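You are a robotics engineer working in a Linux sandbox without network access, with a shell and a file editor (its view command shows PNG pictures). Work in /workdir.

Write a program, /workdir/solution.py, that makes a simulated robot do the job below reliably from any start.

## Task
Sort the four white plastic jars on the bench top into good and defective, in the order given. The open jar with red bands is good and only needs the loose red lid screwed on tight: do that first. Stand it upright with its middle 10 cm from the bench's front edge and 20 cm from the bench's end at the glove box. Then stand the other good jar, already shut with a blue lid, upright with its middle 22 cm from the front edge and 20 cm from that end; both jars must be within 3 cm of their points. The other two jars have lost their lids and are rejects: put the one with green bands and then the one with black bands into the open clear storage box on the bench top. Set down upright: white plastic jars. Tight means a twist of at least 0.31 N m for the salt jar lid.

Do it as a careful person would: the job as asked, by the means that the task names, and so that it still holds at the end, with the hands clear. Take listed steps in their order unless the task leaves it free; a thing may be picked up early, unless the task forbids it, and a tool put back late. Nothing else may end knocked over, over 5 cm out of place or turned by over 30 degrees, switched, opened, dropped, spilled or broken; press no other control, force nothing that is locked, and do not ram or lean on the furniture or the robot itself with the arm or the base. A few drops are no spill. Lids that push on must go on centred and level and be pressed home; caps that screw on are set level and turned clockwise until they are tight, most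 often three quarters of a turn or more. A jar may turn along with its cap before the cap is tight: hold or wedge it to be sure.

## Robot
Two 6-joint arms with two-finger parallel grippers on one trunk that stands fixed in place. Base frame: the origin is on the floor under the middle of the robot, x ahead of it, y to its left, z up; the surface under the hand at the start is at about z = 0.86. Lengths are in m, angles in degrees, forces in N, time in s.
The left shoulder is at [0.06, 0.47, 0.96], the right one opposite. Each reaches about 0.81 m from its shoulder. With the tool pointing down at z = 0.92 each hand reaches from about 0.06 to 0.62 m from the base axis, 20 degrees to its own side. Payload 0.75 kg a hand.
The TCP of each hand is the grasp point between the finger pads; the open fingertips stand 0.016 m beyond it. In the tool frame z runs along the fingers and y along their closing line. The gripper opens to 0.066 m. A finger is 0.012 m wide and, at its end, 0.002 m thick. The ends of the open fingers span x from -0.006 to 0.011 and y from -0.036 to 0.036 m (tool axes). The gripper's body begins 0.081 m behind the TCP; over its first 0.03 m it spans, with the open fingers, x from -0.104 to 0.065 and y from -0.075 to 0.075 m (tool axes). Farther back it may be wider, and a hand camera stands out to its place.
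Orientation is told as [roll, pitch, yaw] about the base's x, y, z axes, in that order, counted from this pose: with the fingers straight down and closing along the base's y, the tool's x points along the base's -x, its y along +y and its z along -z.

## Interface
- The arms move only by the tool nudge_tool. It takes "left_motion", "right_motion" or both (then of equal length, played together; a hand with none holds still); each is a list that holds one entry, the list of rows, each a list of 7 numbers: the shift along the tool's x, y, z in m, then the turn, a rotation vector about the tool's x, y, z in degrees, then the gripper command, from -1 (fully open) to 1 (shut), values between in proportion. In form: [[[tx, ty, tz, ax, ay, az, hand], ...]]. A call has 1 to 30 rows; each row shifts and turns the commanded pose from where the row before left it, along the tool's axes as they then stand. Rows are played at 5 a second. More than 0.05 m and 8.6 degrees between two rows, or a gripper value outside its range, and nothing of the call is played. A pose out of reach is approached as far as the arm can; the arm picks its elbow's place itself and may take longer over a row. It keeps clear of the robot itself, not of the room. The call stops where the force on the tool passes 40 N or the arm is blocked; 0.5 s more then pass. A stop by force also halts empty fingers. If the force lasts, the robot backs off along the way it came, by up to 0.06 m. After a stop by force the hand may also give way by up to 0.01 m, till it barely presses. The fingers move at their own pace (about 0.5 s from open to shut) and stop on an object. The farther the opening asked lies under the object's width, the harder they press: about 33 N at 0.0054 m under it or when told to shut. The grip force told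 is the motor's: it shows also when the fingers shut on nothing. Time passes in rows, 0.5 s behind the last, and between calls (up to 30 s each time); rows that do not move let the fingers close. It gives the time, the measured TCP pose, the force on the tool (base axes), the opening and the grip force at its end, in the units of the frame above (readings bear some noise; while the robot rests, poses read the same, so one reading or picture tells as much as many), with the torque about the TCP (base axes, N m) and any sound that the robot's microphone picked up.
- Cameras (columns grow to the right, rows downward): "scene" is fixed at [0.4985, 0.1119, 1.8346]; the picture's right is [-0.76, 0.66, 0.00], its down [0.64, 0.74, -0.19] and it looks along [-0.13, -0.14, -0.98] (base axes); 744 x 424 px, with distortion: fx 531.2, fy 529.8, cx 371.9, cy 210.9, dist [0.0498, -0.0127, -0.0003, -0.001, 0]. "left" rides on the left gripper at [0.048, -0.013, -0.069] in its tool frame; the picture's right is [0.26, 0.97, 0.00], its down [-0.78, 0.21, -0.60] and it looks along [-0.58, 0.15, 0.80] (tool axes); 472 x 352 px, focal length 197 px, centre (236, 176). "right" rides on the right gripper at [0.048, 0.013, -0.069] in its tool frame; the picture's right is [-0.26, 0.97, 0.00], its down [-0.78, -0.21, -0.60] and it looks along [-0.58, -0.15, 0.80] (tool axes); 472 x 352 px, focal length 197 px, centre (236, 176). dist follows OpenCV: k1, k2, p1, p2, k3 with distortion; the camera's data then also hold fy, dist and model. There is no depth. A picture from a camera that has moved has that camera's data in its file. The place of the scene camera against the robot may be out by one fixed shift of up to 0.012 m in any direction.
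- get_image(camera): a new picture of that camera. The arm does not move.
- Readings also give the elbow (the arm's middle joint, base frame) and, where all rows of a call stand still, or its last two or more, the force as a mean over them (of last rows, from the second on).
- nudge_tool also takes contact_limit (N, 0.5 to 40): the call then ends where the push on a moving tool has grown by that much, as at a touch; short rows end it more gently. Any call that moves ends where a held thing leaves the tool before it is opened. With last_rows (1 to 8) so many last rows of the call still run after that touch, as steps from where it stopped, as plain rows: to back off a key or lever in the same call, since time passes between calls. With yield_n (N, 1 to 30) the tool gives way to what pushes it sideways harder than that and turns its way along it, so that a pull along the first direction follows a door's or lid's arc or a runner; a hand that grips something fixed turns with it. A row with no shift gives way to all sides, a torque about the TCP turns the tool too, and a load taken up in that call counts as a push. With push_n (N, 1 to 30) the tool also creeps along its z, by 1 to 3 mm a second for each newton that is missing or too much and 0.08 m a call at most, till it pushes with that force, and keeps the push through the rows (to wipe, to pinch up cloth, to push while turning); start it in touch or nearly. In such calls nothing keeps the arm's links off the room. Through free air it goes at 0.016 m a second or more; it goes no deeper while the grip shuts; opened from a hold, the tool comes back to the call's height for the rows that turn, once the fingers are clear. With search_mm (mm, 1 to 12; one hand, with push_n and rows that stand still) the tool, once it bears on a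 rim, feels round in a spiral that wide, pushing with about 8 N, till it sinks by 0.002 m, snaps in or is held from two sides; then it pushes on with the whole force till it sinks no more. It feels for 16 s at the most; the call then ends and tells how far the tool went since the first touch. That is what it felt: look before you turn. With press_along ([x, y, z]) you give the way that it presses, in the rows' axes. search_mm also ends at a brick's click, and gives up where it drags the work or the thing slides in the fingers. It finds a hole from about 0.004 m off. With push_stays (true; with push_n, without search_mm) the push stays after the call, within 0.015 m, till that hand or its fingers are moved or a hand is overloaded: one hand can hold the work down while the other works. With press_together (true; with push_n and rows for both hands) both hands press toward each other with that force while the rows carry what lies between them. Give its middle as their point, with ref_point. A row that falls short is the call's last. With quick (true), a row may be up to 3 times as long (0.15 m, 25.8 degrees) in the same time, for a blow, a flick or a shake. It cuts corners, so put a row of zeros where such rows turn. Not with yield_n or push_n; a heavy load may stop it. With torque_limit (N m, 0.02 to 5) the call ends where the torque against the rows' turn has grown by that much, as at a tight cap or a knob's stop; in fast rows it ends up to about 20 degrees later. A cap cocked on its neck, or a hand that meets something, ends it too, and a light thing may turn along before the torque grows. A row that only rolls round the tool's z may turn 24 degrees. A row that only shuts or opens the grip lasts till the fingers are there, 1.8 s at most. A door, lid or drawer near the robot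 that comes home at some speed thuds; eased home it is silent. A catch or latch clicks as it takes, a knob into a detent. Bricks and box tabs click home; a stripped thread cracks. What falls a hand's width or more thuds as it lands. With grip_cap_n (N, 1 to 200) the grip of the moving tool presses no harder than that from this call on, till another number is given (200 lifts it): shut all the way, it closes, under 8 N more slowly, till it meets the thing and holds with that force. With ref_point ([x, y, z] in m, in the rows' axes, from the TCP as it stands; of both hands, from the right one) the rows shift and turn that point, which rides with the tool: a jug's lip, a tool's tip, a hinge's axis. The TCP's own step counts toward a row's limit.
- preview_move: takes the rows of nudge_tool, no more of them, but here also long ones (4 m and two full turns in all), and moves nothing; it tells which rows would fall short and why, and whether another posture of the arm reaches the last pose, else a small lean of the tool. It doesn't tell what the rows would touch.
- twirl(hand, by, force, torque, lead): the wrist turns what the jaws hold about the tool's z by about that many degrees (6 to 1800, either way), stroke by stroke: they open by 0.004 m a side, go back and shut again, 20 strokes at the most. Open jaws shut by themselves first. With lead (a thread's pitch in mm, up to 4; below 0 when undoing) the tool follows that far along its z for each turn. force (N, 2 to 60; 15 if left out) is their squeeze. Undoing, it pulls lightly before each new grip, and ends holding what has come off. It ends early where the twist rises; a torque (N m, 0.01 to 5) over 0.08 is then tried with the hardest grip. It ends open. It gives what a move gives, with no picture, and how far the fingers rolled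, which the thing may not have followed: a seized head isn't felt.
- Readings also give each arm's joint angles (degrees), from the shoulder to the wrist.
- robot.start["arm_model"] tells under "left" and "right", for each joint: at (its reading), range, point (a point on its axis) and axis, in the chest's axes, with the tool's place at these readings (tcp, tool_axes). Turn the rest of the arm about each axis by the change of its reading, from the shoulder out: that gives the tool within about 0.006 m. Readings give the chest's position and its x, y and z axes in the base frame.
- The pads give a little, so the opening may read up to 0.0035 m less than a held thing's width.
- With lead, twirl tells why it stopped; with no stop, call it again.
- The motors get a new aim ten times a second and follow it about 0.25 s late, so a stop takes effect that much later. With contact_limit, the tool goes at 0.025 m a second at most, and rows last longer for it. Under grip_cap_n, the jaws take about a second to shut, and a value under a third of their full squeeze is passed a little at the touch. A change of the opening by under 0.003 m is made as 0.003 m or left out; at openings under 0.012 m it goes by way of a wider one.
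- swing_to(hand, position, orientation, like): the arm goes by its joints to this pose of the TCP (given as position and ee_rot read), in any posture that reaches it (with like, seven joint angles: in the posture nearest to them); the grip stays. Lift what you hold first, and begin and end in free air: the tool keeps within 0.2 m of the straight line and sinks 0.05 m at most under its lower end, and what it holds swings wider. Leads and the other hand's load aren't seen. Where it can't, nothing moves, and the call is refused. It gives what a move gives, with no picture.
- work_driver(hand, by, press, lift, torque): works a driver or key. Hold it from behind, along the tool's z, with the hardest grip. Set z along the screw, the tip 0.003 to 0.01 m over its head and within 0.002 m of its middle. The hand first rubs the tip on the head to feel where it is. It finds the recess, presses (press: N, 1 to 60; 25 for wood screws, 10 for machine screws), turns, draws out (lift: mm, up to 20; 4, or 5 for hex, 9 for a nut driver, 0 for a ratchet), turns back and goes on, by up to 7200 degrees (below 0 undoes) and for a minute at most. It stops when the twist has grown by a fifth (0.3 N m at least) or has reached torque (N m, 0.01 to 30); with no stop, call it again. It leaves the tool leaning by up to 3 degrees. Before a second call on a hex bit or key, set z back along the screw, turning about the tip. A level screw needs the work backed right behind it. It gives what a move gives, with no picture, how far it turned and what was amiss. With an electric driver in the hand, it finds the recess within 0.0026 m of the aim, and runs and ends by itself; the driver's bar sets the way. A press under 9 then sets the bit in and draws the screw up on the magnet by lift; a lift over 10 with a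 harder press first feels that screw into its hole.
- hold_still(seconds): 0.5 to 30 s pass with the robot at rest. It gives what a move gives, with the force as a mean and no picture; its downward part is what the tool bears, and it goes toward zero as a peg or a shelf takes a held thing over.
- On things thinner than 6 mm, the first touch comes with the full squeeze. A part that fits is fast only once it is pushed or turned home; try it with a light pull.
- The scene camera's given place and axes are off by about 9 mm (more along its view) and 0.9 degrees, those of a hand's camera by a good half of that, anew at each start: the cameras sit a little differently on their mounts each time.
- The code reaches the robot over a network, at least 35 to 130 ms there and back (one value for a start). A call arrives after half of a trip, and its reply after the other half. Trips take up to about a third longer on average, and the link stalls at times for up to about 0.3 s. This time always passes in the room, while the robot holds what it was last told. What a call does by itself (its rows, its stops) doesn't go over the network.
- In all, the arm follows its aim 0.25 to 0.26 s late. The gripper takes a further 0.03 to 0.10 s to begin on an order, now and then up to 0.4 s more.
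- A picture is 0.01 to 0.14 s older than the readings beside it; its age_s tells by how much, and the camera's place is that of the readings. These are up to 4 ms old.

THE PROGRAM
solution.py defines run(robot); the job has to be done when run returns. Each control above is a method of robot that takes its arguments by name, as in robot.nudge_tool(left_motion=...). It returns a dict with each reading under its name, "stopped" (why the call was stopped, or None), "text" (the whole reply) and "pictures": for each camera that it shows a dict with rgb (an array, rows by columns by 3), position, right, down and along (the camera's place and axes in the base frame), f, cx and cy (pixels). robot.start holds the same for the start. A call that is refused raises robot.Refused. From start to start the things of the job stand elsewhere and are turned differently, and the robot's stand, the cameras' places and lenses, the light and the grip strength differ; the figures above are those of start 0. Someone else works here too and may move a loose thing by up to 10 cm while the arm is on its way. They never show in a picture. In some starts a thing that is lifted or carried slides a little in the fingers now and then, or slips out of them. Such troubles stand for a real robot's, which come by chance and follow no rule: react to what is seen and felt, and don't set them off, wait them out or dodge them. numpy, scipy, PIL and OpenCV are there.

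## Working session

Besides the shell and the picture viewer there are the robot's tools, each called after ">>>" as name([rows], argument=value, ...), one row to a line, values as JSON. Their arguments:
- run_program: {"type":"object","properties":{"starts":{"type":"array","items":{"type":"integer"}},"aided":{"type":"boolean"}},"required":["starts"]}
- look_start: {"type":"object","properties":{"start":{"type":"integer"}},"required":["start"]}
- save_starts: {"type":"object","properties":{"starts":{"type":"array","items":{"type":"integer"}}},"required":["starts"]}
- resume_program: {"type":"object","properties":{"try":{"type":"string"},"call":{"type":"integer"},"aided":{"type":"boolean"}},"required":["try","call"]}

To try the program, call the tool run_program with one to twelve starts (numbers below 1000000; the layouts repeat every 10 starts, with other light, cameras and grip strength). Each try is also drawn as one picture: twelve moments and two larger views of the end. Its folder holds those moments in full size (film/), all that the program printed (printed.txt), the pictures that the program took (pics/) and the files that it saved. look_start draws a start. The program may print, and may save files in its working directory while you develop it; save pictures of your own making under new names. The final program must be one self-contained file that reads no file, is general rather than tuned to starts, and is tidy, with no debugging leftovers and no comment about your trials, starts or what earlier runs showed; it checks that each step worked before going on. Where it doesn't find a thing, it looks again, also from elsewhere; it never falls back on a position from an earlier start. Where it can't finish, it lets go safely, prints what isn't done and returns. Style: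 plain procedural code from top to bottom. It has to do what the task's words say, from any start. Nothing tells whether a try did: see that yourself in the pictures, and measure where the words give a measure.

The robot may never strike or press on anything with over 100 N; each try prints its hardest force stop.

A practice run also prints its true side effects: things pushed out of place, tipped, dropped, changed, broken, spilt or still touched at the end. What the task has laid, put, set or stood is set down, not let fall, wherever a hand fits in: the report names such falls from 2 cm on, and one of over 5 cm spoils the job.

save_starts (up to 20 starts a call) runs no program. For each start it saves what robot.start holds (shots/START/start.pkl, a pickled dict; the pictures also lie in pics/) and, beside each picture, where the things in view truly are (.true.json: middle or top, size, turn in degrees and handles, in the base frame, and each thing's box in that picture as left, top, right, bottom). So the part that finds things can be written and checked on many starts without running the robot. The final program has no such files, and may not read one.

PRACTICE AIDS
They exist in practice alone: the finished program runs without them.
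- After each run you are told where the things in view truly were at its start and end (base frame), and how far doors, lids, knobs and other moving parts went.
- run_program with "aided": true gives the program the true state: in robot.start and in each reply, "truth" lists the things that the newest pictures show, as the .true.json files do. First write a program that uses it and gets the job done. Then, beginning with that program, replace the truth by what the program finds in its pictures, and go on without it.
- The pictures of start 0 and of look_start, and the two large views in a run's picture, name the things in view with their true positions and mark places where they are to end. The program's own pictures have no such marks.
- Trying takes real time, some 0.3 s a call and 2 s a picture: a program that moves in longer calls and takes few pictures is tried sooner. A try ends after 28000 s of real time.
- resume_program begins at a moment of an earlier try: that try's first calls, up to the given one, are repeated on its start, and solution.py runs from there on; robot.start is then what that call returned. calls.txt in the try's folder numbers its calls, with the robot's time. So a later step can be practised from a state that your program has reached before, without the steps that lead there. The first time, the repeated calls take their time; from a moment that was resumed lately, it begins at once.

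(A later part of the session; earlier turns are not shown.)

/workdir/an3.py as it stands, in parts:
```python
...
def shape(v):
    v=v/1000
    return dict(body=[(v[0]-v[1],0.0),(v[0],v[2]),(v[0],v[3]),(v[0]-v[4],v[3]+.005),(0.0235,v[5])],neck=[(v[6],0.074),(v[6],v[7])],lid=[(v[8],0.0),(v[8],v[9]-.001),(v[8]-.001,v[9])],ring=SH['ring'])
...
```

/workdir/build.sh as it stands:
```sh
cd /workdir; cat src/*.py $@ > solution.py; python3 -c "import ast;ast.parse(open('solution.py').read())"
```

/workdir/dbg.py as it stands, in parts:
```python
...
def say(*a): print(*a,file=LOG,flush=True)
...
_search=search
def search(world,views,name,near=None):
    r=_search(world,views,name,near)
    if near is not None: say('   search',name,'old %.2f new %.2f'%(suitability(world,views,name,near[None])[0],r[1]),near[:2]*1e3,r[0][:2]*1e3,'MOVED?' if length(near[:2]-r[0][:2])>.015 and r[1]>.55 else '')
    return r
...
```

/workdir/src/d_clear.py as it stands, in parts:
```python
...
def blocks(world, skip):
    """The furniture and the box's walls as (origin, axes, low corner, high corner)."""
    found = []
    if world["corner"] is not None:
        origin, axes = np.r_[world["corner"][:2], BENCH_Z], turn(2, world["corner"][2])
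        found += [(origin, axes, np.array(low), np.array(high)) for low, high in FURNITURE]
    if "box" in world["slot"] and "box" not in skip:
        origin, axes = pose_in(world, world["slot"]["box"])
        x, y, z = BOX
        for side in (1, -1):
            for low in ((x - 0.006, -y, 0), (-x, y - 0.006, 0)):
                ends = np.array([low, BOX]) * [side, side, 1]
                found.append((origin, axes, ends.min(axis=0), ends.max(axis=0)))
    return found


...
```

```bash
cd /workdir && sed -i 's/        x, y, z = BOX$/        x, y = BOX[:2]/' src/d_clear.py && python3 - <<'E'
s=open('/workdir/dbg.py').read()
s=s.replace("def search(world,views,name,near=None):\n    r=_search(world,views,name,near)","def search(world,views,name,near=None,besides=()):\n    r=_search(world,views,name,near,besides)\n    if near is None and len(views)>1: say('   locate',name,'%.2f'%r[1],r[0][:2]*1e3)")
open('/workdir/dbg.py','w').write(s)
E
bash build.sh dbg.py inj.py
```

```text
(no output)
```

>>> run_program(starts=[143,151,144])

```text
start 143: the program ran to its end; ended at 421 s after 403 calls; force stops 0; side effects: none; picture: runs/019_start143/film.png
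truly, at the start (base frame, m): salt jar middle [0.385, 0.126, 0.906], turned 118.0 degrees; front strip of the bench top [0.42, -0.55, 0.86], turned -90.0 degrees; alumina jar middle [0.541, 0.096, 0.906], turned -33.0 degrees; zirconia jar middle [0.537, -0.053, 0.906], turned -177.0 degrees; top storage box middle [0.396, -0.299, 0.911], turned 109.0 degrees; carbon black jar middle [0.382, -0.084, 0.906], turned -130.0 degrees; salt jar lid middle [0.34, 0.027, 0.868], turned -90.0 degrees; alumina jar lid middle [0.541, 0.096, 0.948], turned -33.0 degrees; airlock door clamp middle [0.693, 0.145, 1.1], turned to -0.0 degrees (shut 0.0, open 90.0); sponge middle [0.61, 0.207, 0.876]; argon refill valve middle [0.683, 0.297, 1.025], turned to -0.0 degrees (shut 0.0, open 90.0); marker pen middle [0.6, 0.367, 0.869], turned -82.0 degrees
truly, at the end (base frame, m): salt jar middle [0.386, 0.296, 0.906], turned 127.0 degrees; front strip of the bench top [0.42, -0.55, 0.86], turned -90.0 degrees; alumina jar middle [0.507, 0.294, 0.906], turned -33.0 degrees; zirconia jar middle [0.475, -0.286, 0.91], turned 154.0 degrees; top storage box middle [0.396, -0.299, 0.911], turned 109.0 degrees; carbon black jar middle [0.354, -0.306, 0.91], turned -122.0 degrees; salt jar lid middle [0.386, 0.296, 0.949], turned 18.0 degrees; alumina jar lid middle [0.507, 0.294, 0.948], turned -33.0 degrees
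truly, parts that move: airlock door clamp turns from 0 (shut) to 90 (open) degrees: -0 at the start, -0 to -0 on the way, -0 at the end; argon refill valve turns from 0 (shut) to 90 (open) degrees: -0 at the start, -0 to -0 on the way, -0 at the end; box lamp button slides from 0 (shut) to 2 (open) mm: -0 at the start, -0 to -0 on the way, -0 at the end; vacuum valve turns from 0 (shut) to 90 (open) degrees: -0 at the start, -0 to -0 on the way, -0 at the end; vacuum pump button slides from 0 (shut) to 2 (open) mm: -0 at the start, -0 to -0 on the way, -0 at the end; airlock door turns from 0 (shut) to 100 (open) degrees: 0 at the start, 0 to 0 on the way, 0 at the end; balance tare button slides from 0 (shut) to 2 (open) mm: -0 at the start, -0 to -0 on the way, -0 at the end; balance left door slides from 0 (shut) to 150 (open) mm: 0 at the start, 0 to 0 on the way, 0 at the end
inject box green
inject box black
Done.

start 151: the program ran to its end; ended at 470 s after 413 calls; force stops 0; side effects: none; picture: runs/019_start151/film.png
truly, at the start (base frame, m): salt jar middle [0.316, 0.092, 0.906], turned -176.0 degrees; front strip of the bench top [0.37, -0.5, 0.86], turned -90.0 degrees; alumina jar middle [0.515, 0.073, 0.906], turned -114.0 degrees; zirconia jar middle [0.513, -0.062, 0.906], turned -71.0 degrees; top storage box middle [0.342, -0.296, 0.911], turned 24.0 degrees; carbon black jar middle [0.355, -0.083, 0.906], turned -105.0 degrees; salt jar lid middle [0.29, 0.0, 0.868], turned -90.0 degrees; alumina jar lid middle [0.515, 0.073, 0.948], turned -114.0 degrees; airlock door clamp middle [0.643, 0.195, 1.1], turned to -0.0 degrees (shut 0.0, open 90.0); sponge middle [0.56, 0.18, 0.876]; argon refill valve middle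 [0.633, 0.347, 1.025], turned to -0.0 degrees (shut 0.0, open 90.0); marker pen middle [0.55, 0.34, 0.869], turned -82.0 degrees
truly, at the end (base frame, m): salt jar middle [0.326, 0.344, 0.906], turned -180.0 degrees; front strip of the bench top [0.37, -0.5, 0.86], turned -90.0 degrees; alumina jar middle [0.448, 0.345, 0.906], turned -114.0 degrees; zirconia jar middle [0.374, -0.331, 0.91], turned -76.0 degrees; top storage box middle [0.342, -0.296, 0.911], turned 24.0 degrees; carbon black jar middle [0.325, -0.256, 0.91], turned -65.0 degrees; salt jar lid middle [0.326, 0.344, 0.949], turned 6.0 degrees; alumina jar lid middle [0.448, 0.345, 0.948], turned -114.0 degrees
truly, parts that move: airlock door clamp turns from 0 (shut) to 90 (open) degrees: -0 at the start, -0 to -0 on the way, -0 at the end; argon refill valve turns from 0 (shut) to 90 (open) degrees: -0 at the start, -0 to -0 on the way, -0 at the end; box lamp button slides from 0 (shut) to 2 (open) mm: -0 at the start, -0 to -0 on the way, -0 at the end; vacuum valve turns from 0 (shut) to 90 (open) degrees: -0 at the start, -0 to -0 on the way, -0 at the end; balance tare button slides from 0 (shut) to 2 (open) mm: -0 at the start, -0 to -0 on the way, -0 at the end; airlock door turns from 0 (shut) to 100 (open) degrees: 0 at the start, 0 to 0 on the way, 0 at the end; vacuum pump button slides from 0 (shut) to 2 (open) mm: -0 at the start, -0 to -0 on the way, -0 at the end; balance left door slides from 0 (shut) to 150 (open) mm: 0 at the start, 0 to 0 on the way, 0 at the end
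Trouble: the jar with green bands has been moved.
inject box green
inject box black
Done.

start 144: the program ran to its end; ended at 473 s after 435 calls; force stops 0; side effects: none; picture: runs/019_start144/film.png
truly, at the start (base frame, m): salt jar middle [0.348, 0.051, 0.906], turned -4.0 degrees; front strip of the bench top [0.37, -0.6, 0.86], turned -90.0 degrees; alumina jar middle [0.513, 0.028, 0.906], turned -12.0 degrees; zirconia jar middle [0.498, -0.108, 0.906], turned -78.0 degrees; top storage box middle [0.333, -0.363, 0.911], turned -144.0 degrees; carbon black jar middle [0.35, -0.146, 0.906], turned -90.0 degrees; salt jar lid middle [0.29, -0.046, 0.868], turned -90.0 degrees; alumina jar lid middle [0.513, 0.028, 0.948], turned -12.0 degrees; airlock door clamp middle [0.643, 0.095, 1.1], turned to -0.0 degrees (shut 0.0, open 90.0); sponge middle [0.56, 0.134, 0.876]; argon refill valve middle [0.633, 0.247, 1.025], turned to -0.0 degrees (shut 0.0, open 90.0); marker pen middle [0.55, 0.294, 0.869], turned -82.0 degrees
truly, at the end (base frame, m): salt jar middle [0.332, 0.242, 0.906], turned -3.0 degrees; front strip of the bench top [0.37, -0.6, 0.86], turned -90.0 degrees; alumina jar middle [0.451, 0.245, 0.906], turned 28.0 degrees; zirconia jar middle [0.371, -0.393, 0.91], turned -76.0 degrees; top storage box middle [0.333, -0.363, 0.911], turned -144.0 degrees; carbon black jar middle [0.308, -0.33, 0.91], turned -105.0 degrees; salt jar lid middle [0.332, 0.242, 0.949], turned 27.0 degrees; alumina jar lid middle [0.451, 0.245, 0.948], turned 28.0 degrees
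truly, parts that move: airlock door clamp turns from 0 (shut) to 90 (open) degrees: -0 at the start, -0 to -0 on the way, -0 at the end; argon refill valve turns from 0 (shut) to 90 (open) degrees: -0 at the start, -0 to -0 on the way, -0 at the end; box lamp button slides from 0 (shut) to 2 (open) mm: -0 at the start, -0 to -0 on the way, -0 at the end; vacuum valve turns from 0 (shut) to 90 (open) degrees: -0 at the start, -0 to -0 on the way, -0 at the end; vacuum pump button slides from 0 (shut) to 2 (open) mm: -0 at the start, -0 to -0 on the way, -0 at the end; airlock door turns from 0 (shut) to 100 (open) degrees: 0 at the start, 0 to 0 on the way, 0 at the end; balance left door slides from 0 (shut) to 150 (open) mm: 0 at the start, 0 to 0 on the way, 0 at the end; balance tare button slides from 0 (shut) to 2 (open) mm: -0 at the start, -0 to -0 on the way, -0 at the end
inject box green
inject box black
Done.
```

```bash
cd /workdir && bash build.sh && wc -l solution.py && grep -nE "open\(|pickle|truth|TRUTH|dbg|trial|start [0-9]" solution.py; md5sum solution.py; rm -rf tmp/src_v019; cp -r src tmp/src_v019; cat > fin.py <<'E'
import sys,re,numpy as np
# paste-free check is not possible: the true end places come in the tool's reply only
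E
rm fin.py; ls runs/019_start143
```

```text
1695 solution.py
1054:        trial = dict(world, slot=dict(world["slot"]), seen=list(world["seen"]))
1055:        note_place(trial, name, place, 0.005)
1056:        share = sorted([0] + [take_in(trial, view, [name]).get(name, 0) for view in views[::-1]])[-2]
1058:            best, chosen = share, trial
31055394401b078b0d290f4d9f6bb2b7  solution.py
calls.txt
dbg.txt
end.pkl
f089.pkl
film
film.png
forces.npy
pics
printed.txt
solution.py
v001.jpg
v002.jpg
v003.jpg
v004.jpg
v005.jpg
v006.jpg
v007.jpg
v008.jpg
v009.jpg
v010.jpg
v011.jpg
v012.jpg
v013.jpg
v014.jpg
v015.jpg
v016.jpg
v017.jpg
v018.jpg
v019.jpg
v020.jpg
v021.jpg
v022.jpg
v023.jpg
v024.jpg
v025.jpg
v026.jpg
v027.jpg
v028.jpg
v029.jpg
v030.jpg
v031.jpg
v032.jpg
v033.jpg
v034.jpg
v035.jpg
v036.jpg
v037.jpg
v038.jpg
v039.jpg
v040.jpg
v041.jpg
v042.jpg
v043.jpg
v044.jpg
v045.jpg
v046.jpg
v047.jpg
v048.jpg
v049.jpg
v050.jpg
v051.jpg
v052.jpg
v053.jpg
v054.jpg
v055.jpg
v056.jpg
v057.jpg
v058.jpg
v059.jpg
v060.jpg
v061.jpg
v062.jpg
v063.jpg
v064.jpg
v065.jpg
v066.jpg
v067.jpg
v068.jpg
v069.jpg
v070.jpg
v071.jpg
v072.jpg
v073.jpg
v074.jpg
v075.jpg
v076.jpg
v077.jpg
v078.jpg
v079.jpg
v080.jpg
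v081.jpg
v082.jpg
v083.jpg
v084.jpg
v085.jpg
v086.jpg
v087.jpg
v088.jpg
v089.jpg
v090.jpg
v091.jpg
v092.jpg
v093.jpg
v094.jpg
v095.jpg
v096.jpg
v097.jpg
v098.jpg
v099.jpg
v100.jpg
v101.jpg
v102.jpg
v103.jpg
v104.jpg
v105.jpg
v106.jpg
v107.jpg
v108.jpg
v109.jpg
v110.jpg
v111.jpg
v112.jpg
v113.jpg
v114.jpg
v115.jpg
v116.jpg
v117.jpg
v118.jpg
v119.jpg
v120.jpg
```

```bash
cd /workdir && sed -i 's/\btrial\b/candidate/g' src/g_survey.py && bash build.sh && awk 'length>120' solution.py; sed -n '/^def locate/,/^def move_contents/p' solution.py; md5sum solution.py; cp src/* tmp/src_v019/
```

```text
def locate(world, views, name):
    """Fits the thing at up to three of its likeliest places and keeps the best, if two views bear it out."""
    world["slot"].pop(name, None)
    tried, best, chosen = [], 0.6, {}
    while len(tried) < 3 and best < 0.75:
        place, score = search(world, views, name, besides=tried)
        if score < 0.35:
            break
        tried.append(place)
        candidate = dict(world, slot=dict(world["slot"]), seen=list(world["seen"]))
        note_place(candidate, name, place, 0.005)
        share = sorted([0] + [take_in(candidate, view, [name]).get(name, 0) for view in views[::-1]])[-2]
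        if share > best:
            best, chosen = share, candidate
    world.update(chosen)


def move_contents(world):
190ccca9e2e758f39c6ffa40d793189a  solution.py
```

>>> run_program(starts=[300,301,302,303,304,305,306,307,308,309])

```text
start 300: the program ran to its end; ended at 475 s after 471 calls; force stops 0; side effects: none; picture: runs/020_start300/film.png
truly, at the start (base frame, m): salt jar middle [0.401, 0.108, 0.906], turned 127.0 degrees; front strip of the bench top [0.42, -0.6, 0.86], turned -90.0 degrees; alumina jar middle [0.581, 0.082, 0.906], turned -171.0 degrees; zirconia jar middle [0.599, -0.058, 0.906], turned -111.0 degrees; top storage box middle [0.454, -0.302, 0.911], turned 176.0 degrees; carbon black jar middle [0.427, -0.072, 0.906], turned 33.0 degrees; salt jar lid middle [0.375, 0.01, 0.868], turned -90.0 degrees; alumina jar lid middle [0.581, 0.082, 0.948], turned -171.0 degrees; argon refill valve middle [0.683, 0.247, 1.025], turned to -0.0 degrees (shut 0.0, open 90.0); airlock door clamp middle [0.693, 0.095, 1.1], turned to -0.0 degrees (shut 0.0, open 90.0)
truly, at the end (base frame, m): salt jar middle [0.382, 0.246, 0.906], turned 128.0 degrees; front strip of the bench top [0.42, -0.6, 0.86], turned -90.0 degrees; alumina jar middle [0.502, 0.246, 0.906], turned -121.0 degrees; zirconia jar middle [0.473, -0.258, 0.91], turned -117.0 degrees; top storage box middle [0.454, -0.302, 0.911], turned 176.0 degrees; carbon black jar middle [0.454, -0.347, 0.91], turned 13.0 degrees; salt jar lid middle [0.382, 0.246, 0.949], turned 12.0 degrees; alumina jar lid middle [0.502, 0.246, 0.948], turned -121.0 degrees
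truly, parts that move: argon refill valve turns from 0 (shut) to 90 (open) degrees: -0 at the start, -0 to -0 on the way, -0 at the end; airlock door clamp turns from 0 (shut) to 90 (open) degrees: -0 at the start, -0 to -0 on the way, -0 at the end; box lamp button slides from 0 (shut) to 2 (open) mm: -0 at the start, -0 to -0 on the way, -0 at the end; vacuum valve turns from 0 (shut) to 90 (open) degrees: -0 at the start, -0 to -0 on the way, -0 at the end; vacuum pump button slides from 0 (shut) to 2 (open) mm: -0 at the start, -0 to -0 on the way, -0 at the end; airlock door turns from 0 (shut) to 100 (open) degrees: 0 at the start, 0 to 0 on the way, 0 at the end; balance tare button slides from 0 (shut) to 2 (open) mm: -0 at the start, -0 to -0 on the way, -0 at the end; balance left door slides from 0 (shut) to 150 (open) mm: 0 at the start, 0 to 0 on the way, 0 at the end
Done.

start 301: the program ran to its end; ended at 397 s after 345 calls; force stops 0; side effects: none; picture: runs/020_start301/film.png
truly, at the start (base frame, m): salt jar middle [0.316, 0.092, 0.906], turned -176.0 degrees; front strip of the bench top [0.37, -0.5, 0.86], turned -90.0 degrees; alumina jar middle [0.515, 0.073, 0.906], turned -114.0 degrees; zirconia jar middle [0.513, -0.062, 0.906], turned -71.0 degrees; top storage box middle [0.342, -0.296, 0.911], turned 24.0 degrees; carbon black jar middle [0.355, -0.083, 0.906], turned -105.0 degrees; salt jar lid middle [0.29, 0.0, 0.868], turned -90.0 degrees; alumina jar lid middle [0.515, 0.073, 0.948], turned -114.0 degrees; airlock door clamp middle [0.643, 0.195, 1.1], turned to -0.0 degrees (shut 0.0, open 90.0); sponge middle [0.56, 0.18, 0.876]
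truly, at the end (base frame, m): salt jar middle [0.327, 0.346, 0.906], turned -176.0 degrees; front strip of the bench top [0.37, -0.5, 0.86], turned -90.0 degrees; alumina jar middle [0.449, 0.346, 0.906], turned -113.0 degrees; zirconia jar middle [0.337, -0.248, 0.91], turned -71.0 degrees; top storage box middle [0.342, -0.296, 0.911], turned 24.0 degrees; carbon black jar middle [0.36, -0.338, 0.91], turned -105.0 degrees; salt jar lid middle [0.327, 0.346, 0.949], turned 10.0 degrees; alumina jar lid middle [0.449, 0.346, 0.948], turned -113.0 degrees
truly, parts that move: airlock door clamp turns from 0 (shut) to 90 (open) degrees: -0 at the start, -0 to -0 on the way, -0 at the end; argon refill valve turns from 0 (shut) to 90 (open) degrees: -0 at the start, -0 to -0 on the way, -0 at the end; box lamp button slides from 0 (shut) to 2 (open) mm: -0 at the start, -0 to -0 on the way, -0 at the end; vacuum valve turns from 0 (shut) to 90 (open) degrees: -0 at the start, -0 to -0 on the way, -0 at the end; vacuum pump button slides from 0 (shut) to 2 (open) mm: -0 at the start, -0 to -0 on the way, -0 at the end; balance tare button slides from 0 (shut) to 2 (open) mm: -0 at the start, -0 to -0 on the way, -0 at the end; airlock door turns from 0 (shut) to 100 (open) degrees: 0 at the start, 0 to 0 on the way, 0 at the end
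Done.

start 302: the program ran to its end; ended at 449 s after 411 calls; force stops 0; side effects: none; picture: runs/020_start302/film.png
truly, at the start (base frame, m): salt jar middle [0.38, 0.015, 0.906], turned -90.0 degrees; front strip of the bench top [0.42, -0.6, 0.86], turned -90.0 degrees; alumina jar middle [0.552, -0.022, 0.906], turned 55.0 degrees; zirconia jar middle [0.538, -0.147, 0.906], turned -94.0 degrees; top storage box middle [0.412, -0.4, 0.911], turned 9.0 degrees; carbon black jar middle [0.396, -0.16, 0.906], turned 6.0 degrees; salt jar lid middle [0.34, -0.065, 0.868], turned -90.0 degrees; alumina jar lid middle [0.552, -0.022, 0.948], turned 55.0 degrees; airlock door clamp middle [0.693, 0.095, 1.1], turned to -0.0 degrees (shut 0.0, open 90.0); sponge middle [0.61, 0.115, 0.876]
truly, at the end (base frame, m): salt jar middle [0.383, 0.248, 0.906], turned -91.0 degrees; front strip of the bench top [0.42, -0.6, 0.86], turned -90.0 degrees; alumina jar middle [0.502, 0.248, 0.906], turned 56.0 degrees; zirconia jar middle [0.421, -0.356, 0.91], turned -104.0 degrees; top storage box middle [0.412, -0.4, 0.911], turned 9.0 degrees; carbon black jar middle [0.404, -0.449, 0.91], turned 11.0 degrees; salt jar lid middle [0.383, 0.248, 0.949], turned 69.0 degrees; alumina jar lid middle [0.502, 0.248, 0.948], turned 56.0 degrees
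truly, parts that move: airlock door clamp turns from 0 (shut) to 90 (open) degrees: -0 at the start, -0 to -0 on the way, -0 at the end; argon refill valve turns from 0 (shut) to 90 (open) degrees: -0 at the start, -0 to -0 on the way, -0 at the end; vacuum valve turns from 0 (shut) to 90 (open) degrees: -0 at the start, -0 to -0 on the way, -0 at the end; box lamp button slides from 0 (shut) to 2 (open) mm: -0 at the start, -0 to -0 on the way, -0 at the end; vacuum pump button slides from 0 (shut) to 2 (open) mm: -0 at the start, -0 to -0 on the way, -0 at the end; airlock door turns from 0 (shut) to 100 (open) degrees: 0 at the start, 0 to 0 on the way, 0 at the end; balance left door slides from 0 (shut) to 150 (open) mm: 0 at the start, 0 to 0 on the way, 0 at the end; balance tare button slides from 0 (shut) to 2 (open) mm: -0 at the start, -0 to -0 on the way, -0 at the end
Trouble: the jar with green bands has been moved.
Done.

start 303: the program ran to its end; ended at 428 s after 397 calls; force stops 0; side effects: none; picture: runs/020_start303/film.png
truly, at the start (base frame, m): salt jar middle [0.385, 0.126, 0.906], turned 118.0 degrees; front strip of the bench top [0.42, -0.55, 0.86], turned -90.0 degrees; alumina jar middle [0.541, 0.096, 0.906], turned -33.0 degrees; zirconia jar middle [0.537, -0.053, 0.906], turned -177.0 degrees; top storage box middle [0.396, -0.299, 0.911], turned 109.0 degrees; carbon black jar middle [0.382, -0.084, 0.906], turned -130.0 degrees; salt jar lid middle [0.34, 0.027, 0.868], turned -90.0 degrees; alumina jar lid middle [0.541, 0.096, 0.948], turned -33.0 degrees; airlock door clamp middle [0.693, 0.145, 1.1], turned to -0.0 degrees (shut 0.0, open 90.0)
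truly, at the end (base frame, m): salt jar middle [0.381, 0.298, 0.906], turned 119.0 degrees; alumina jar middle [0.501, 0.297, 0.906], turned -33.0 degrees; zirconia jar middle [0.434, -0.27, 0.91], turned 167.0 degrees; top storage box middle [0.396, -0.3, 0.911], turned 108.0 degrees; carbon black jar middle [0.355, -0.312, 0.91], turned -131.0 degrees; salt jar lid middle [0.381, 0.298, 0.949], turned 11.0 degrees; alumina jar lid middle [0.501, 0.297, 0.948], turned -33.0 degrees
truly, parts that move: airlock door clamp turns from 0 (shut) to 90 (open) degrees: -0 at the start, -0 to -0 on the way, -0 at the end; argon refill valve turns from 0 (shut) to 90 (open) degrees: -0 at the start, -0 to -0 on the way, -0 at the end; box lamp button slides from 0 (shut) to 2 (open) mm: -0 at the start, -0 to -0 on the way, -0 at the end; vacuum valve turns from 0 (shut) to 90 (open) degrees: -0 at the start, -0 to -0 on the way, -0 at the end; vacuum pump button slides from 0 (shut) to 2 (open) mm: -0 at the start, -0 to -0 on the way, -0 at the end; airlock door turns from 0 (shut) to 100 (open) degrees: 0 at the start, 0 to 0 on the way, 0 at the end; balance tare button slides from 0 (shut) to 2 (open) mm: -0 at the start, -0 to -0 on the way, -0 at the end; balance left door slides from 0 (shut) to 150 (open) mm: 0 at the start, 0 to 0 on the way, 0 at the end
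The jar with green bands has slipped out of the fingers.
Lost sight of the jar with green bands.
Done.

start 304: the program ran to its end; ended at 433 s after 409 calls; force stops 0; side effects: none; picture: runs/020_start304/film.png
truly, at the start (base frame, m): salt jar middle [0.348, 0.051, 0.906], turned -4.0 degrees; front strip of the bench top [0.37, -0.6, 0.86], turned -90.0 degrees; alumina jar middle [0.513, 0.028, 0.906], turned -12.0 degrees; zirconia jar middle [0.498, -0.108, 0.906], turned -78.0 degrees; top storage box middle [0.333, -0.363, 0.911], turned -144.0 degrees; carbon black jar middle [0.35, -0.146, 0.906], turned -90.0 degrees; salt jar lid middle [0.29, -0.046, 0.868], turned -90.0 degrees; alumina jar lid middle [0.513, 0.028, 0.948], turned -12.0 degrees; airlock door clamp middle [0.643, 0.095, 1.1], turned to -0.0 degrees (shut 0.0, open 90.0); sponge middle [0.56, 0.134, 0.876]; argon refill valve middle [0.633, 0.247, 1.025], turned to -0.0 degrees (shut 0.0, open 90.0); marker pen middle [0.55, 0.294, 0.869], turned -82.0 degrees
truly, at the end (base frame, m): salt jar middle [0.333, 0.25, 0.906], turned -4.0 degrees; front strip of the bench top [0.37, -0.6, 0.86], turned -90.0 degrees; alumina jar middle [0.451, 0.251, 0.906], turned 78.0 degrees; zirconia jar middle [0.374, -0.389, 0.91], turned -77.0 degrees; top storage box middle [0.333, -0.363, 0.911], turned -144.0 degrees; carbon black jar middle [0.308, -0.326, 0.91], turned -102.0 degrees; salt jar lid middle [0.333, 0.25, 0.949], turned 22.0 degrees; alumina jar lid middle [0.451, 0.251, 0.948], turned 78.0 degrees
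truly, parts that move: airlock door clamp turns from 0 (shut) to 90 (open) degrees: -0 at the start, -0 to -0 on the way, -0 at the end; argon refill valve turns from 0 (shut) to 90 (open) degrees: -0 at the start, -0 to -0 on the way, -0 at the end; box lamp button slides from 0 (shut) to 2 (open) mm: -0 at the start, -0 to -0 on the way, -0 at the end; vacuum valve turns from 0 (shut) to 90 (open) degrees: -0 at the start, -0 to -0 on the way, -0 at the end; vacuum pump button slides from 0 (shut) to 2 (open) mm: -0 at the start, -0 to -0 on the way, -0 at the end; airlock door turns from 0 (shut) to 100 (open) degrees: 0 at the start, 0 to 0 on the way, 0 at the end; balance tare button slides from 0 (shut) to 2 (open) mm: -0 at the start, -0 to -0 on the way, -0 at the end; balance left door slides from 0 (shut) to 150 (open) mm: 0 at the start, 0 to 0 on the way, 0 at the end
Done.

start 305: the program ran to its end; ended at 391 s after 368 calls; force stops 0; side effects: none; picture: runs/020_start305/film.png
truly, at the start (base frame, m): salt jar middle [0.395, 0.095, 0.906], turned 139.0 degrees; front strip of the bench top [0.37, -0.6, 0.86], turned -90.0 degrees; alumina jar middle [0.575, 0.072, 0.906], turned -127.0 degrees; zirconia jar middle [0.576, -0.071, 0.906], turned -153.0 degrees; top storage box middle [0.377, -0.314, 0.911], turned -24.0 degrees; carbon black jar middle [0.399, -0.092, 0.906], turned 127.0 degrees; salt jar lid middle [0.348, 0.01, 0.868], turned -90.0 degrees; alumina jar lid middle [0.575, 0.072, 0.948], turned -127.0 degrees; airlock door clamp middle [0.643, 0.095, 1.1], turned to -0.0 degrees (shut 0.0, open 90.0); argon refill valve middle [0.633, 0.247, 1.025], turned to -0.0 degrees (shut 0.0, open 90.0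); vacuum valve middle [0.633, 0.382, 1.025], turned to -0.0 degrees (shut 0.0, open 90.0); sponge middle [0.618, 0.19, 0.876]; box lamp button middle [0.657, 0.247, 0.925], slid to -0.0 (shut 0.0, open 0.002); marker pen middle [0.608, 0.35, 0.869], turned -82.0 degrees
truly, at the end (base frame, m): salt jar middle [0.332, 0.247, 0.906], turned 138.0 degrees; alumina jar middle [0.451, 0.247, 0.906], turned -58.0 degrees; zirconia jar middle [0.394, -0.239, 0.91], turned -113.0 degrees; top storage box middle [0.377, -0.314, 0.911], turned -24.0 degrees; carbon black jar middle [0.374, -0.36, 0.91], turned 113.0 degrees; salt jar lid middle [0.332, 0.247, 0.949], turned 9.0 degrees; alumina jar lid middle [0.451, 0.247, 0.948], turned -58.0 degrees
truly, parts that move: airlock door clamp turns from 0 (shut) to 90 (open) degrees: -0 at the start, -0 to -0 on the way, -0 at the end; argon refill valve turns from 0 (shut) to 90 (open) degrees: -0 at the start, -0 to -0 on the way, -0 at the end; vacuum valve turns from 0 (shut) to 90 (open) degrees: -0 at the start, -0 to -0 on the way, -0 at the end; box lamp button slides from 0 (shut) to 2 (open) mm: -0 at the start, -0 to -0 on the way, -0 at the end; vacuum pump button slides from 0 (shut) to 2 (open) mm: -0 at the start, -0 to -0 on the way, -0 at the end; airlock door turns from 0 (shut) to 100 (open) degrees: 0 at the start, 0 to 0 on the way, 0 at the end; balance tare button slides from 0 (shut) to 2 (open) mm: -0 at the start, -0 to -0 on the way, -0 at the end; balance left door slides from 0 (shut) to 150 (open) mm: 0 at the start, 0 to 0 on the way, 0 at the end
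Lost sight of the jar with black bands.
Done.

start 306: the program ran to its end; ended at 458 s after 447 calls; force stops 0; side effects: none; picture: runs/020_start306/film.png
truly, at the start (base frame, m): salt jar middle [0.465, -0.029, 0.906], turned 161.0 degrees; front strip of the bench top [0.52, -0.6, 0.86], turned -90.0 degrees; alumina jar middle [0.654, -0.064, 0.906], turned 149.0 degrees; zirconia jar middle [0.683, -0.2, 0.906], turned -48.0 degrees; top storage box middle [0.501, -0.414, 0.911], turned -53.0 degrees; carbon black jar middle [0.49, -0.224, 0.906], turned -174.0 degrees; salt jar lid middle [0.44, -0.117, 0.868], turned -90.0 degrees; alumina jar lid middle [0.654, -0.064, 0.948], turned 149.0 degrees
truly, at the end (base frame, m): salt jar middle [0.479, 0.251, 0.906], turned 166.0 degrees; front strip of the bench top [0.52, -0.6, 0.86], turned -90.0 degrees; alumina jar middle [0.599, 0.251, 0.906], turned 157.0 degrees; zirconia jar middle [0.549, -0.36, 0.91], turned -10.0 degrees; top storage box middle [0.501, -0.414, 0.911], turned -53.0 degrees; carbon black jar middle [0.473, -0.451, 0.91], turned 175.0 degrees; salt jar lid middle [0.479, 0.251, 0.949], turned 19.0 degrees
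truly, parts that move: airlock door clamp turns from 0 (shut) to 90 (open) degrees: -0 at the start, -0 to -0 on the way, -0 at the end; argon refill valve turns from 0 (shut) to 90 (open) degrees: -0 at the start, -0 to -0 on the way, -0 at the end; box lamp button slides from 0 (shut) to 2 (open) mm: -0 at the start, -0 to -0 on the way, -0 at the end; vacuum valve turns from 0 (shut) to 90 (open) degrees: -0 at the start, -0 to -0 on the way, -0 at the end; vacuum pump button slides from 0 (shut) to 2 (open) mm: -0 at the start, -0 to -0 on the way, -0 at the end; airlock door turns from 0 (shut) to 100 (open) degrees: 0 at the start, 0 to 0 on the way, 0 at the end; balance tare button slides from 0 (shut) to 2 (open) mm: -0 at the start, -0 to -0 on the way, -0 at the end; balance left door slides from 0 (shut) to 150 (open) mm: 0 at the start, 0 to 0 on the way, 0 at the end
Done.

start 307: the program ran to its end; ended at 397 s after 366 calls; force stops 0; side effects: none; picture: runs/020_start307/film.png
truly, at the start (base frame, m): salt jar middle [0.431, 0.19, 0.906], turned 25.0 degrees; front strip of the bench top [0.37, -0.5, 0.86], turned -90.0 degrees; alumina jar middle [0.609, 0.154, 0.906], turned -14.0 degrees; zirconia jar middle [0.584, 0.044, 0.906], turned -127.0 degrees; top storage box middle [0.428, -0.154, 0.911], turned 80.0 degrees; carbon black jar middle [0.441, 0.022, 0.906], turned 106.0 degrees; salt jar lid middle [0.385, 0.11, 0.868], turned -90.0 degrees; airlock door clamp middle [0.643, 0.195, 1.1], turned to -0.0 degrees (shut 0.0, open 90.0); teaspoon middle [0.54, -0.37, 0.867], turned -86.0 degrees; alumina jar lid middle [0.609, 0.154, 0.948], turned -14.0 degrees; argon refill valve middle [0.633, 0.347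, 1.025], turned to -0.0 degrees (shut 0.0, open 90.0); balance tare button middle [0.652, -0.4, 0.917], slid to -0.0 (shut 0.0, open 0.002)
truly, at the end (base frame, m): salt jar middle [0.333, 0.35, 0.906], turned 24.0 degrees; alumina jar middle [0.451, 0.349, 0.906], turned 66.0 degrees; zirconia jar middle [0.382, -0.162, 0.91], turned -122.0 degrees; top storage box middle [0.428, -0.154, 0.911], turned 80.0 degrees; carbon black jar middle [0.476, -0.148, 0.91], turned 91.0 degrees; salt jar lid middle [0.333, 0.35, 0.949], turned 9.0 degrees; alumina jar lid middle [0.451, 0.349, 0.948], turned 66.0 degrees
truly, parts that move: airlock door clamp turns from 0 (shut) to 90 (open) degrees: -0 at the start, -0 to -0 on the way, -0 at the end; argon refill valve turns from 0 (shut) to 90 (open) degrees: -0 at the start, -0 to -0 on the way, -0 at the end; balance tare button slides from 0 (shut) to 2 (open) mm: -0 at the start, -0 to -0 on the way, -0 at the end; box lamp button slides from 0 (shut) to 2 (open) mm: -0 at the start, -0 to -0 on the way, -0 at the end; vacuum valve turns from 0 (shut) to 90 (open) degrees: -0 at the start, -0 to -0 on the way, -0 at the end; vacuum pump button slides from 0 (shut) to 2 (open) mm: -0 at the start, -0 to -0 on the way, -0 at the end; airlock door turns from 0 (shut) to 100 (open) degrees: 0 at the start, 0 to 0 on the way, 0 at the end; balance left door slides from 0 (shut) to 150 (open) mm: 0 at the start, 0 to 0 on the way, 0 at the end
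Trouble: the jar with green bands has been moved.
Done.

start 308: the program ran to its end; ended at 411 s after 383 calls; force stops 0; side effects: none; picture: runs/020_start308/film.png
truly, at the start (base frame, m): salt jar middle [0.42, 0.195, 0.906], turned 80.0 degrees; front strip of the bench top [0.37, -0.5, 0.86], turned -90.0 degrees; alumina jar middle [0.592, 0.177, 0.906], turned 118.0 degrees; zirconia jar middle [0.625, 0.019, 0.906], turned -156.0 degrees; top storage box middle [0.355, -0.239, 0.911], turned -3.0 degrees; carbon black jar middle [0.443, 0.008, 0.906], turned -99.0 degrees; salt jar lid middle [0.376, 0.11, 0.868], turned -90.0 degrees; argon refill valve middle [0.633, 0.347, 1.025], turned to -0.0 degrees (shut 0.0, open 90.0); airlock door clamp middle [0.643, 0.195, 1.1], turned to -0.0 degrees (shut 0.0, open 90.0); alumina jar lid middle [0.592, 0.177, 0.948], turned 118.0 degrees; teaspoon middle [0.54, -0.37, 0.867], turned -86.0 degrees; vacuum valve middle [0.633, 0.482, 1.025], turned to -0.0 degrees (shut 0.0, open 90.0); box lamp button middle [0.657, 0.347, 0.925], slid to -0.0 (shut 0.0, open 0.002); balance tare button middle [0.652, -0.4, 0.917], slid to -0.0 (shut 0.0, open 0.002); sponge middle [0.646, 0.29, 0.877]
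truly, at the end (base frame, m): salt jar middle [0.333, 0.347, 0.906], turned 79.0 degrees; front strip of the bench top [0.37, -0.5, 0.86], turned -90.0 degrees; alumina jar middle [0.454, 0.346, 0.906], turned 166.0 degrees; zirconia jar middle [0.35, -0.196, 0.91], turned -174.0 degrees; top storage box middle [0.355, -0.239, 0.911], turned -3.0 degrees; carbon black jar middle [0.352, -0.283, 0.91], turned -139.0 degrees; salt jar lid middle [0.333, 0.347, 0.949], turned 10.0 degrees; alumina jar lid middle [0.454, 0.346, 0.948], turned 166.0 degrees
truly, parts that move: argon refill valve turns from 0 (shut) to 90 (open) degrees: -0 at the start, -0 to -0 on the way, -0 at the end; airlock door clamp turns from 0 (shut) to 90 (open) degrees: -0 at the start, -0 to -0 on the way, -0 at the end; vacuum valve turns from 0 (shut) to 90 (open) degrees: -0 at the start, -0 to -0 on the way, -0 at the end; box lamp button slides from 0 (shut) to 2 (open) mm: -0 at the start, -0 to -0 on the way, -0 at the end; balance tare button slides from 0 (shut) to 2 (open) mm: -0 at the start, -0 to -0 on the way, -0 at the end; vacuum pump button slides from 0 (shut) to 2 (open) mm: -0 at the start, -0 to -0 on the way, -0 at the end; airlock door turns from 0 (shut) to 100 (open) degrees: 0 at the start, 0 to 0 on the way, 0 at the end
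Trouble: the jar with green bands has been moved.
Done.

start 309: the program ran to its end; ended at 333 s after 311 calls; force stops 0; side effects: none; picture: runs/020_start309/film.png
truly, at the start (base frame, m): salt jar middle [0.344, 0.125, 0.906], turned 82.0 degrees; front strip of the bench top [0.37, -0.5, 0.86], turned -90.0 degrees; alumina jar middle [0.522, 0.091, 0.906], turned -101.0 degrees; zirconia jar middle [0.519, -0.036, 0.906], turned 43.0 degrees; top storage box middle [0.367, -0.199, 0.911], turned -80.0 degrees; carbon black jar middle [0.35, -0.029, 0.906], turned -8.0 degrees; alumina jar lid middle [0.522, 0.091, 0.948], turned -101.0 degrees; salt jar lid middle [0.29, 0.044, 0.868], turned -90.0 degrees; airlock door clamp middle [0.643, 0.195, 1.1], turned to -0.0 degrees (shut 0.0, open 90.0); sponge middle [0.56, 0.224, 0.876]; argon refill valve middle [0.633, 0.347, 1.025], turned to -0.0 degrees (shut 0.0, open 90.0); teaspoon middle [0.54, -0.37, 0.867], turned -86.0 degrees; marker pen middle [0.55, 0.384, 0.869], turned -82.0 degrees; balance tare button middle [0.652, -0.4, 0.917], slid to -0.0 (shut 0.0, open 0.002); box lamp button middle [0.657, 0.347, 0.925], slid to -0.0 (shut 0.0, open 0.002)
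truly, at the end (base frame, m): salt jar middle [0.332, 0.35, 0.906], turned 78.0 degrees; front strip of the bench top [0.37, -0.5, 0.86], turned -90.0 degrees; alumina jar middle [0.452, 0.351, 0.906], turned -81.0 degrees; zirconia jar middle [0.408, -0.176, 0.91], turned 82.0 degrees; top storage box middle [0.367, -0.199, 0.911], turned -80.0 degrees; carbon black jar middle [0.324, -0.208, 0.91], turned -8.0 degrees; salt jar lid middle [0.332, 0.35, 0.949], turned 8.0 degrees; alumina jar lid middle [0.452, 0.351, 0.948], turned -81.0 degrees
truly, parts that move: airlock door clamp turns from 0 (shut) to 90 (open) degrees: -0 at the start, -0 to -0 on the way, -0 at the end; argon refill valve turns from 0 (shut) to 90 (open) degrees: -0 at the start, -0 to -0 on the way, -0 at the end; balance tare button slides from 0 (shut) to 2 (open) mm: -0 at the start, -0 to -0 on the way, -0 at the end; box lamp button slides from 0 (shut) to 2 (open) mm: -0 at the start, -0 to -0 on the way, -0 at the end; vacuum valve turns from 0 (shut) to 90 (open) degrees: -0 at the start, -0 to -0 on the way, -0 at the end; vacuum pump button slides from 0 (shut) to 2 (open) mm: -0 at the start, -0 to -0 on the way, -0 at the end; airlock door turns from 0 (shut) to 100 (open) degrees: 0 at the start, 0 to 0 on the way, 0 at the end; balance left door slides from 0 (shut) to 150 (open) mm: 0 at the start, 0 to 0 on the way, 0 at the end
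Done.
```

```bash
cd /workdir; sed -n '120,126p' runs/020_start305/calls.txt | cut -c1-250; ls runs/020_start305/pics | grep png | tail -32 | tr '\n' ' '
```

```text
120 125.3 s nudge_tool
121 126.1 s nudge_tool
122 126.9 s nudge_tool
123 133.5 s nudge_tool
124 134.8 s nudge_tool
125 137.8 s nudge_tool
126 138.6 s nudge_tool
285_scene.png 286_right.png 291_scene.png 292_scene.png 293_right.png 298_right.png 306_right.png 307_scene.png 312_right.png 316_right.png 317_scene.png 321_scene.png 325_left.png 328_left.png 332_left.png 336_left.png 341_left.png 346_right.png 349_right.png 353_right.png 359_right.png 366_right.png 374_scene.png 375_scene.png 376_right.png 381_scene.png 382_scene.png 383_right.png 388_right.png 396_right.png 400_scene.png 401_scene.png 
```

View /workdir/runs/020_start303/film.png

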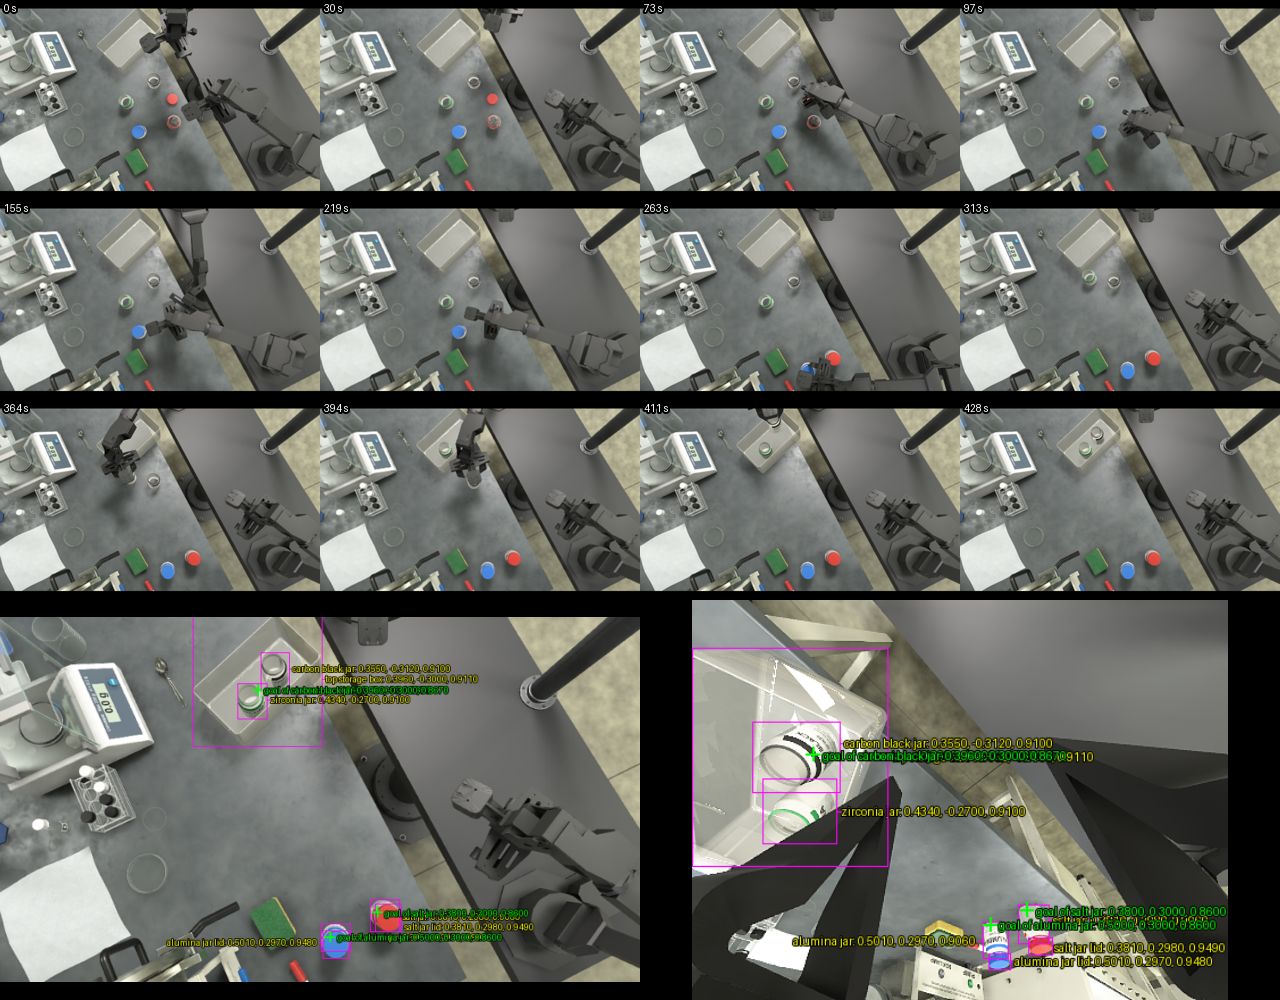

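```bash
cd /workdir && ls runs/020_start305/pics | grep png | tail -34 | head -16 | tr '\n' ' '; python3 - <<'E'
import cv2,numpy as np
d='/workdir/runs/020_start305/pics/'
def g(n):
    i=cv2.imread(d+n+'.png'); i=i if 'scene' in n else i[::-1,::-1]; i=cv2.resize(i,(int(i.shape[1]*300/i.shape[0]),300),interpolation=cv2.INTER_AREA); cv2.putText(i,n,(5,20),0,.6,(0,255,255),2); return i
cv2.imwrite('/workdir/tmp/a.png',np.vstack([np.hstack([g('312_right'),g('307_scene')]),np.hstack([g('316_right'),g('321_scene')])]))
E
```

```text
275_right.png 284_scene.png 285_scene.png 286_right.png 291_scene.png 292_scene.png 293_right.png 298_right.png 306_right.png 307_scene.png 312_right.png 316_right.png 317_scene.png 321_scene.png 325_left.png 328_left.png 
```

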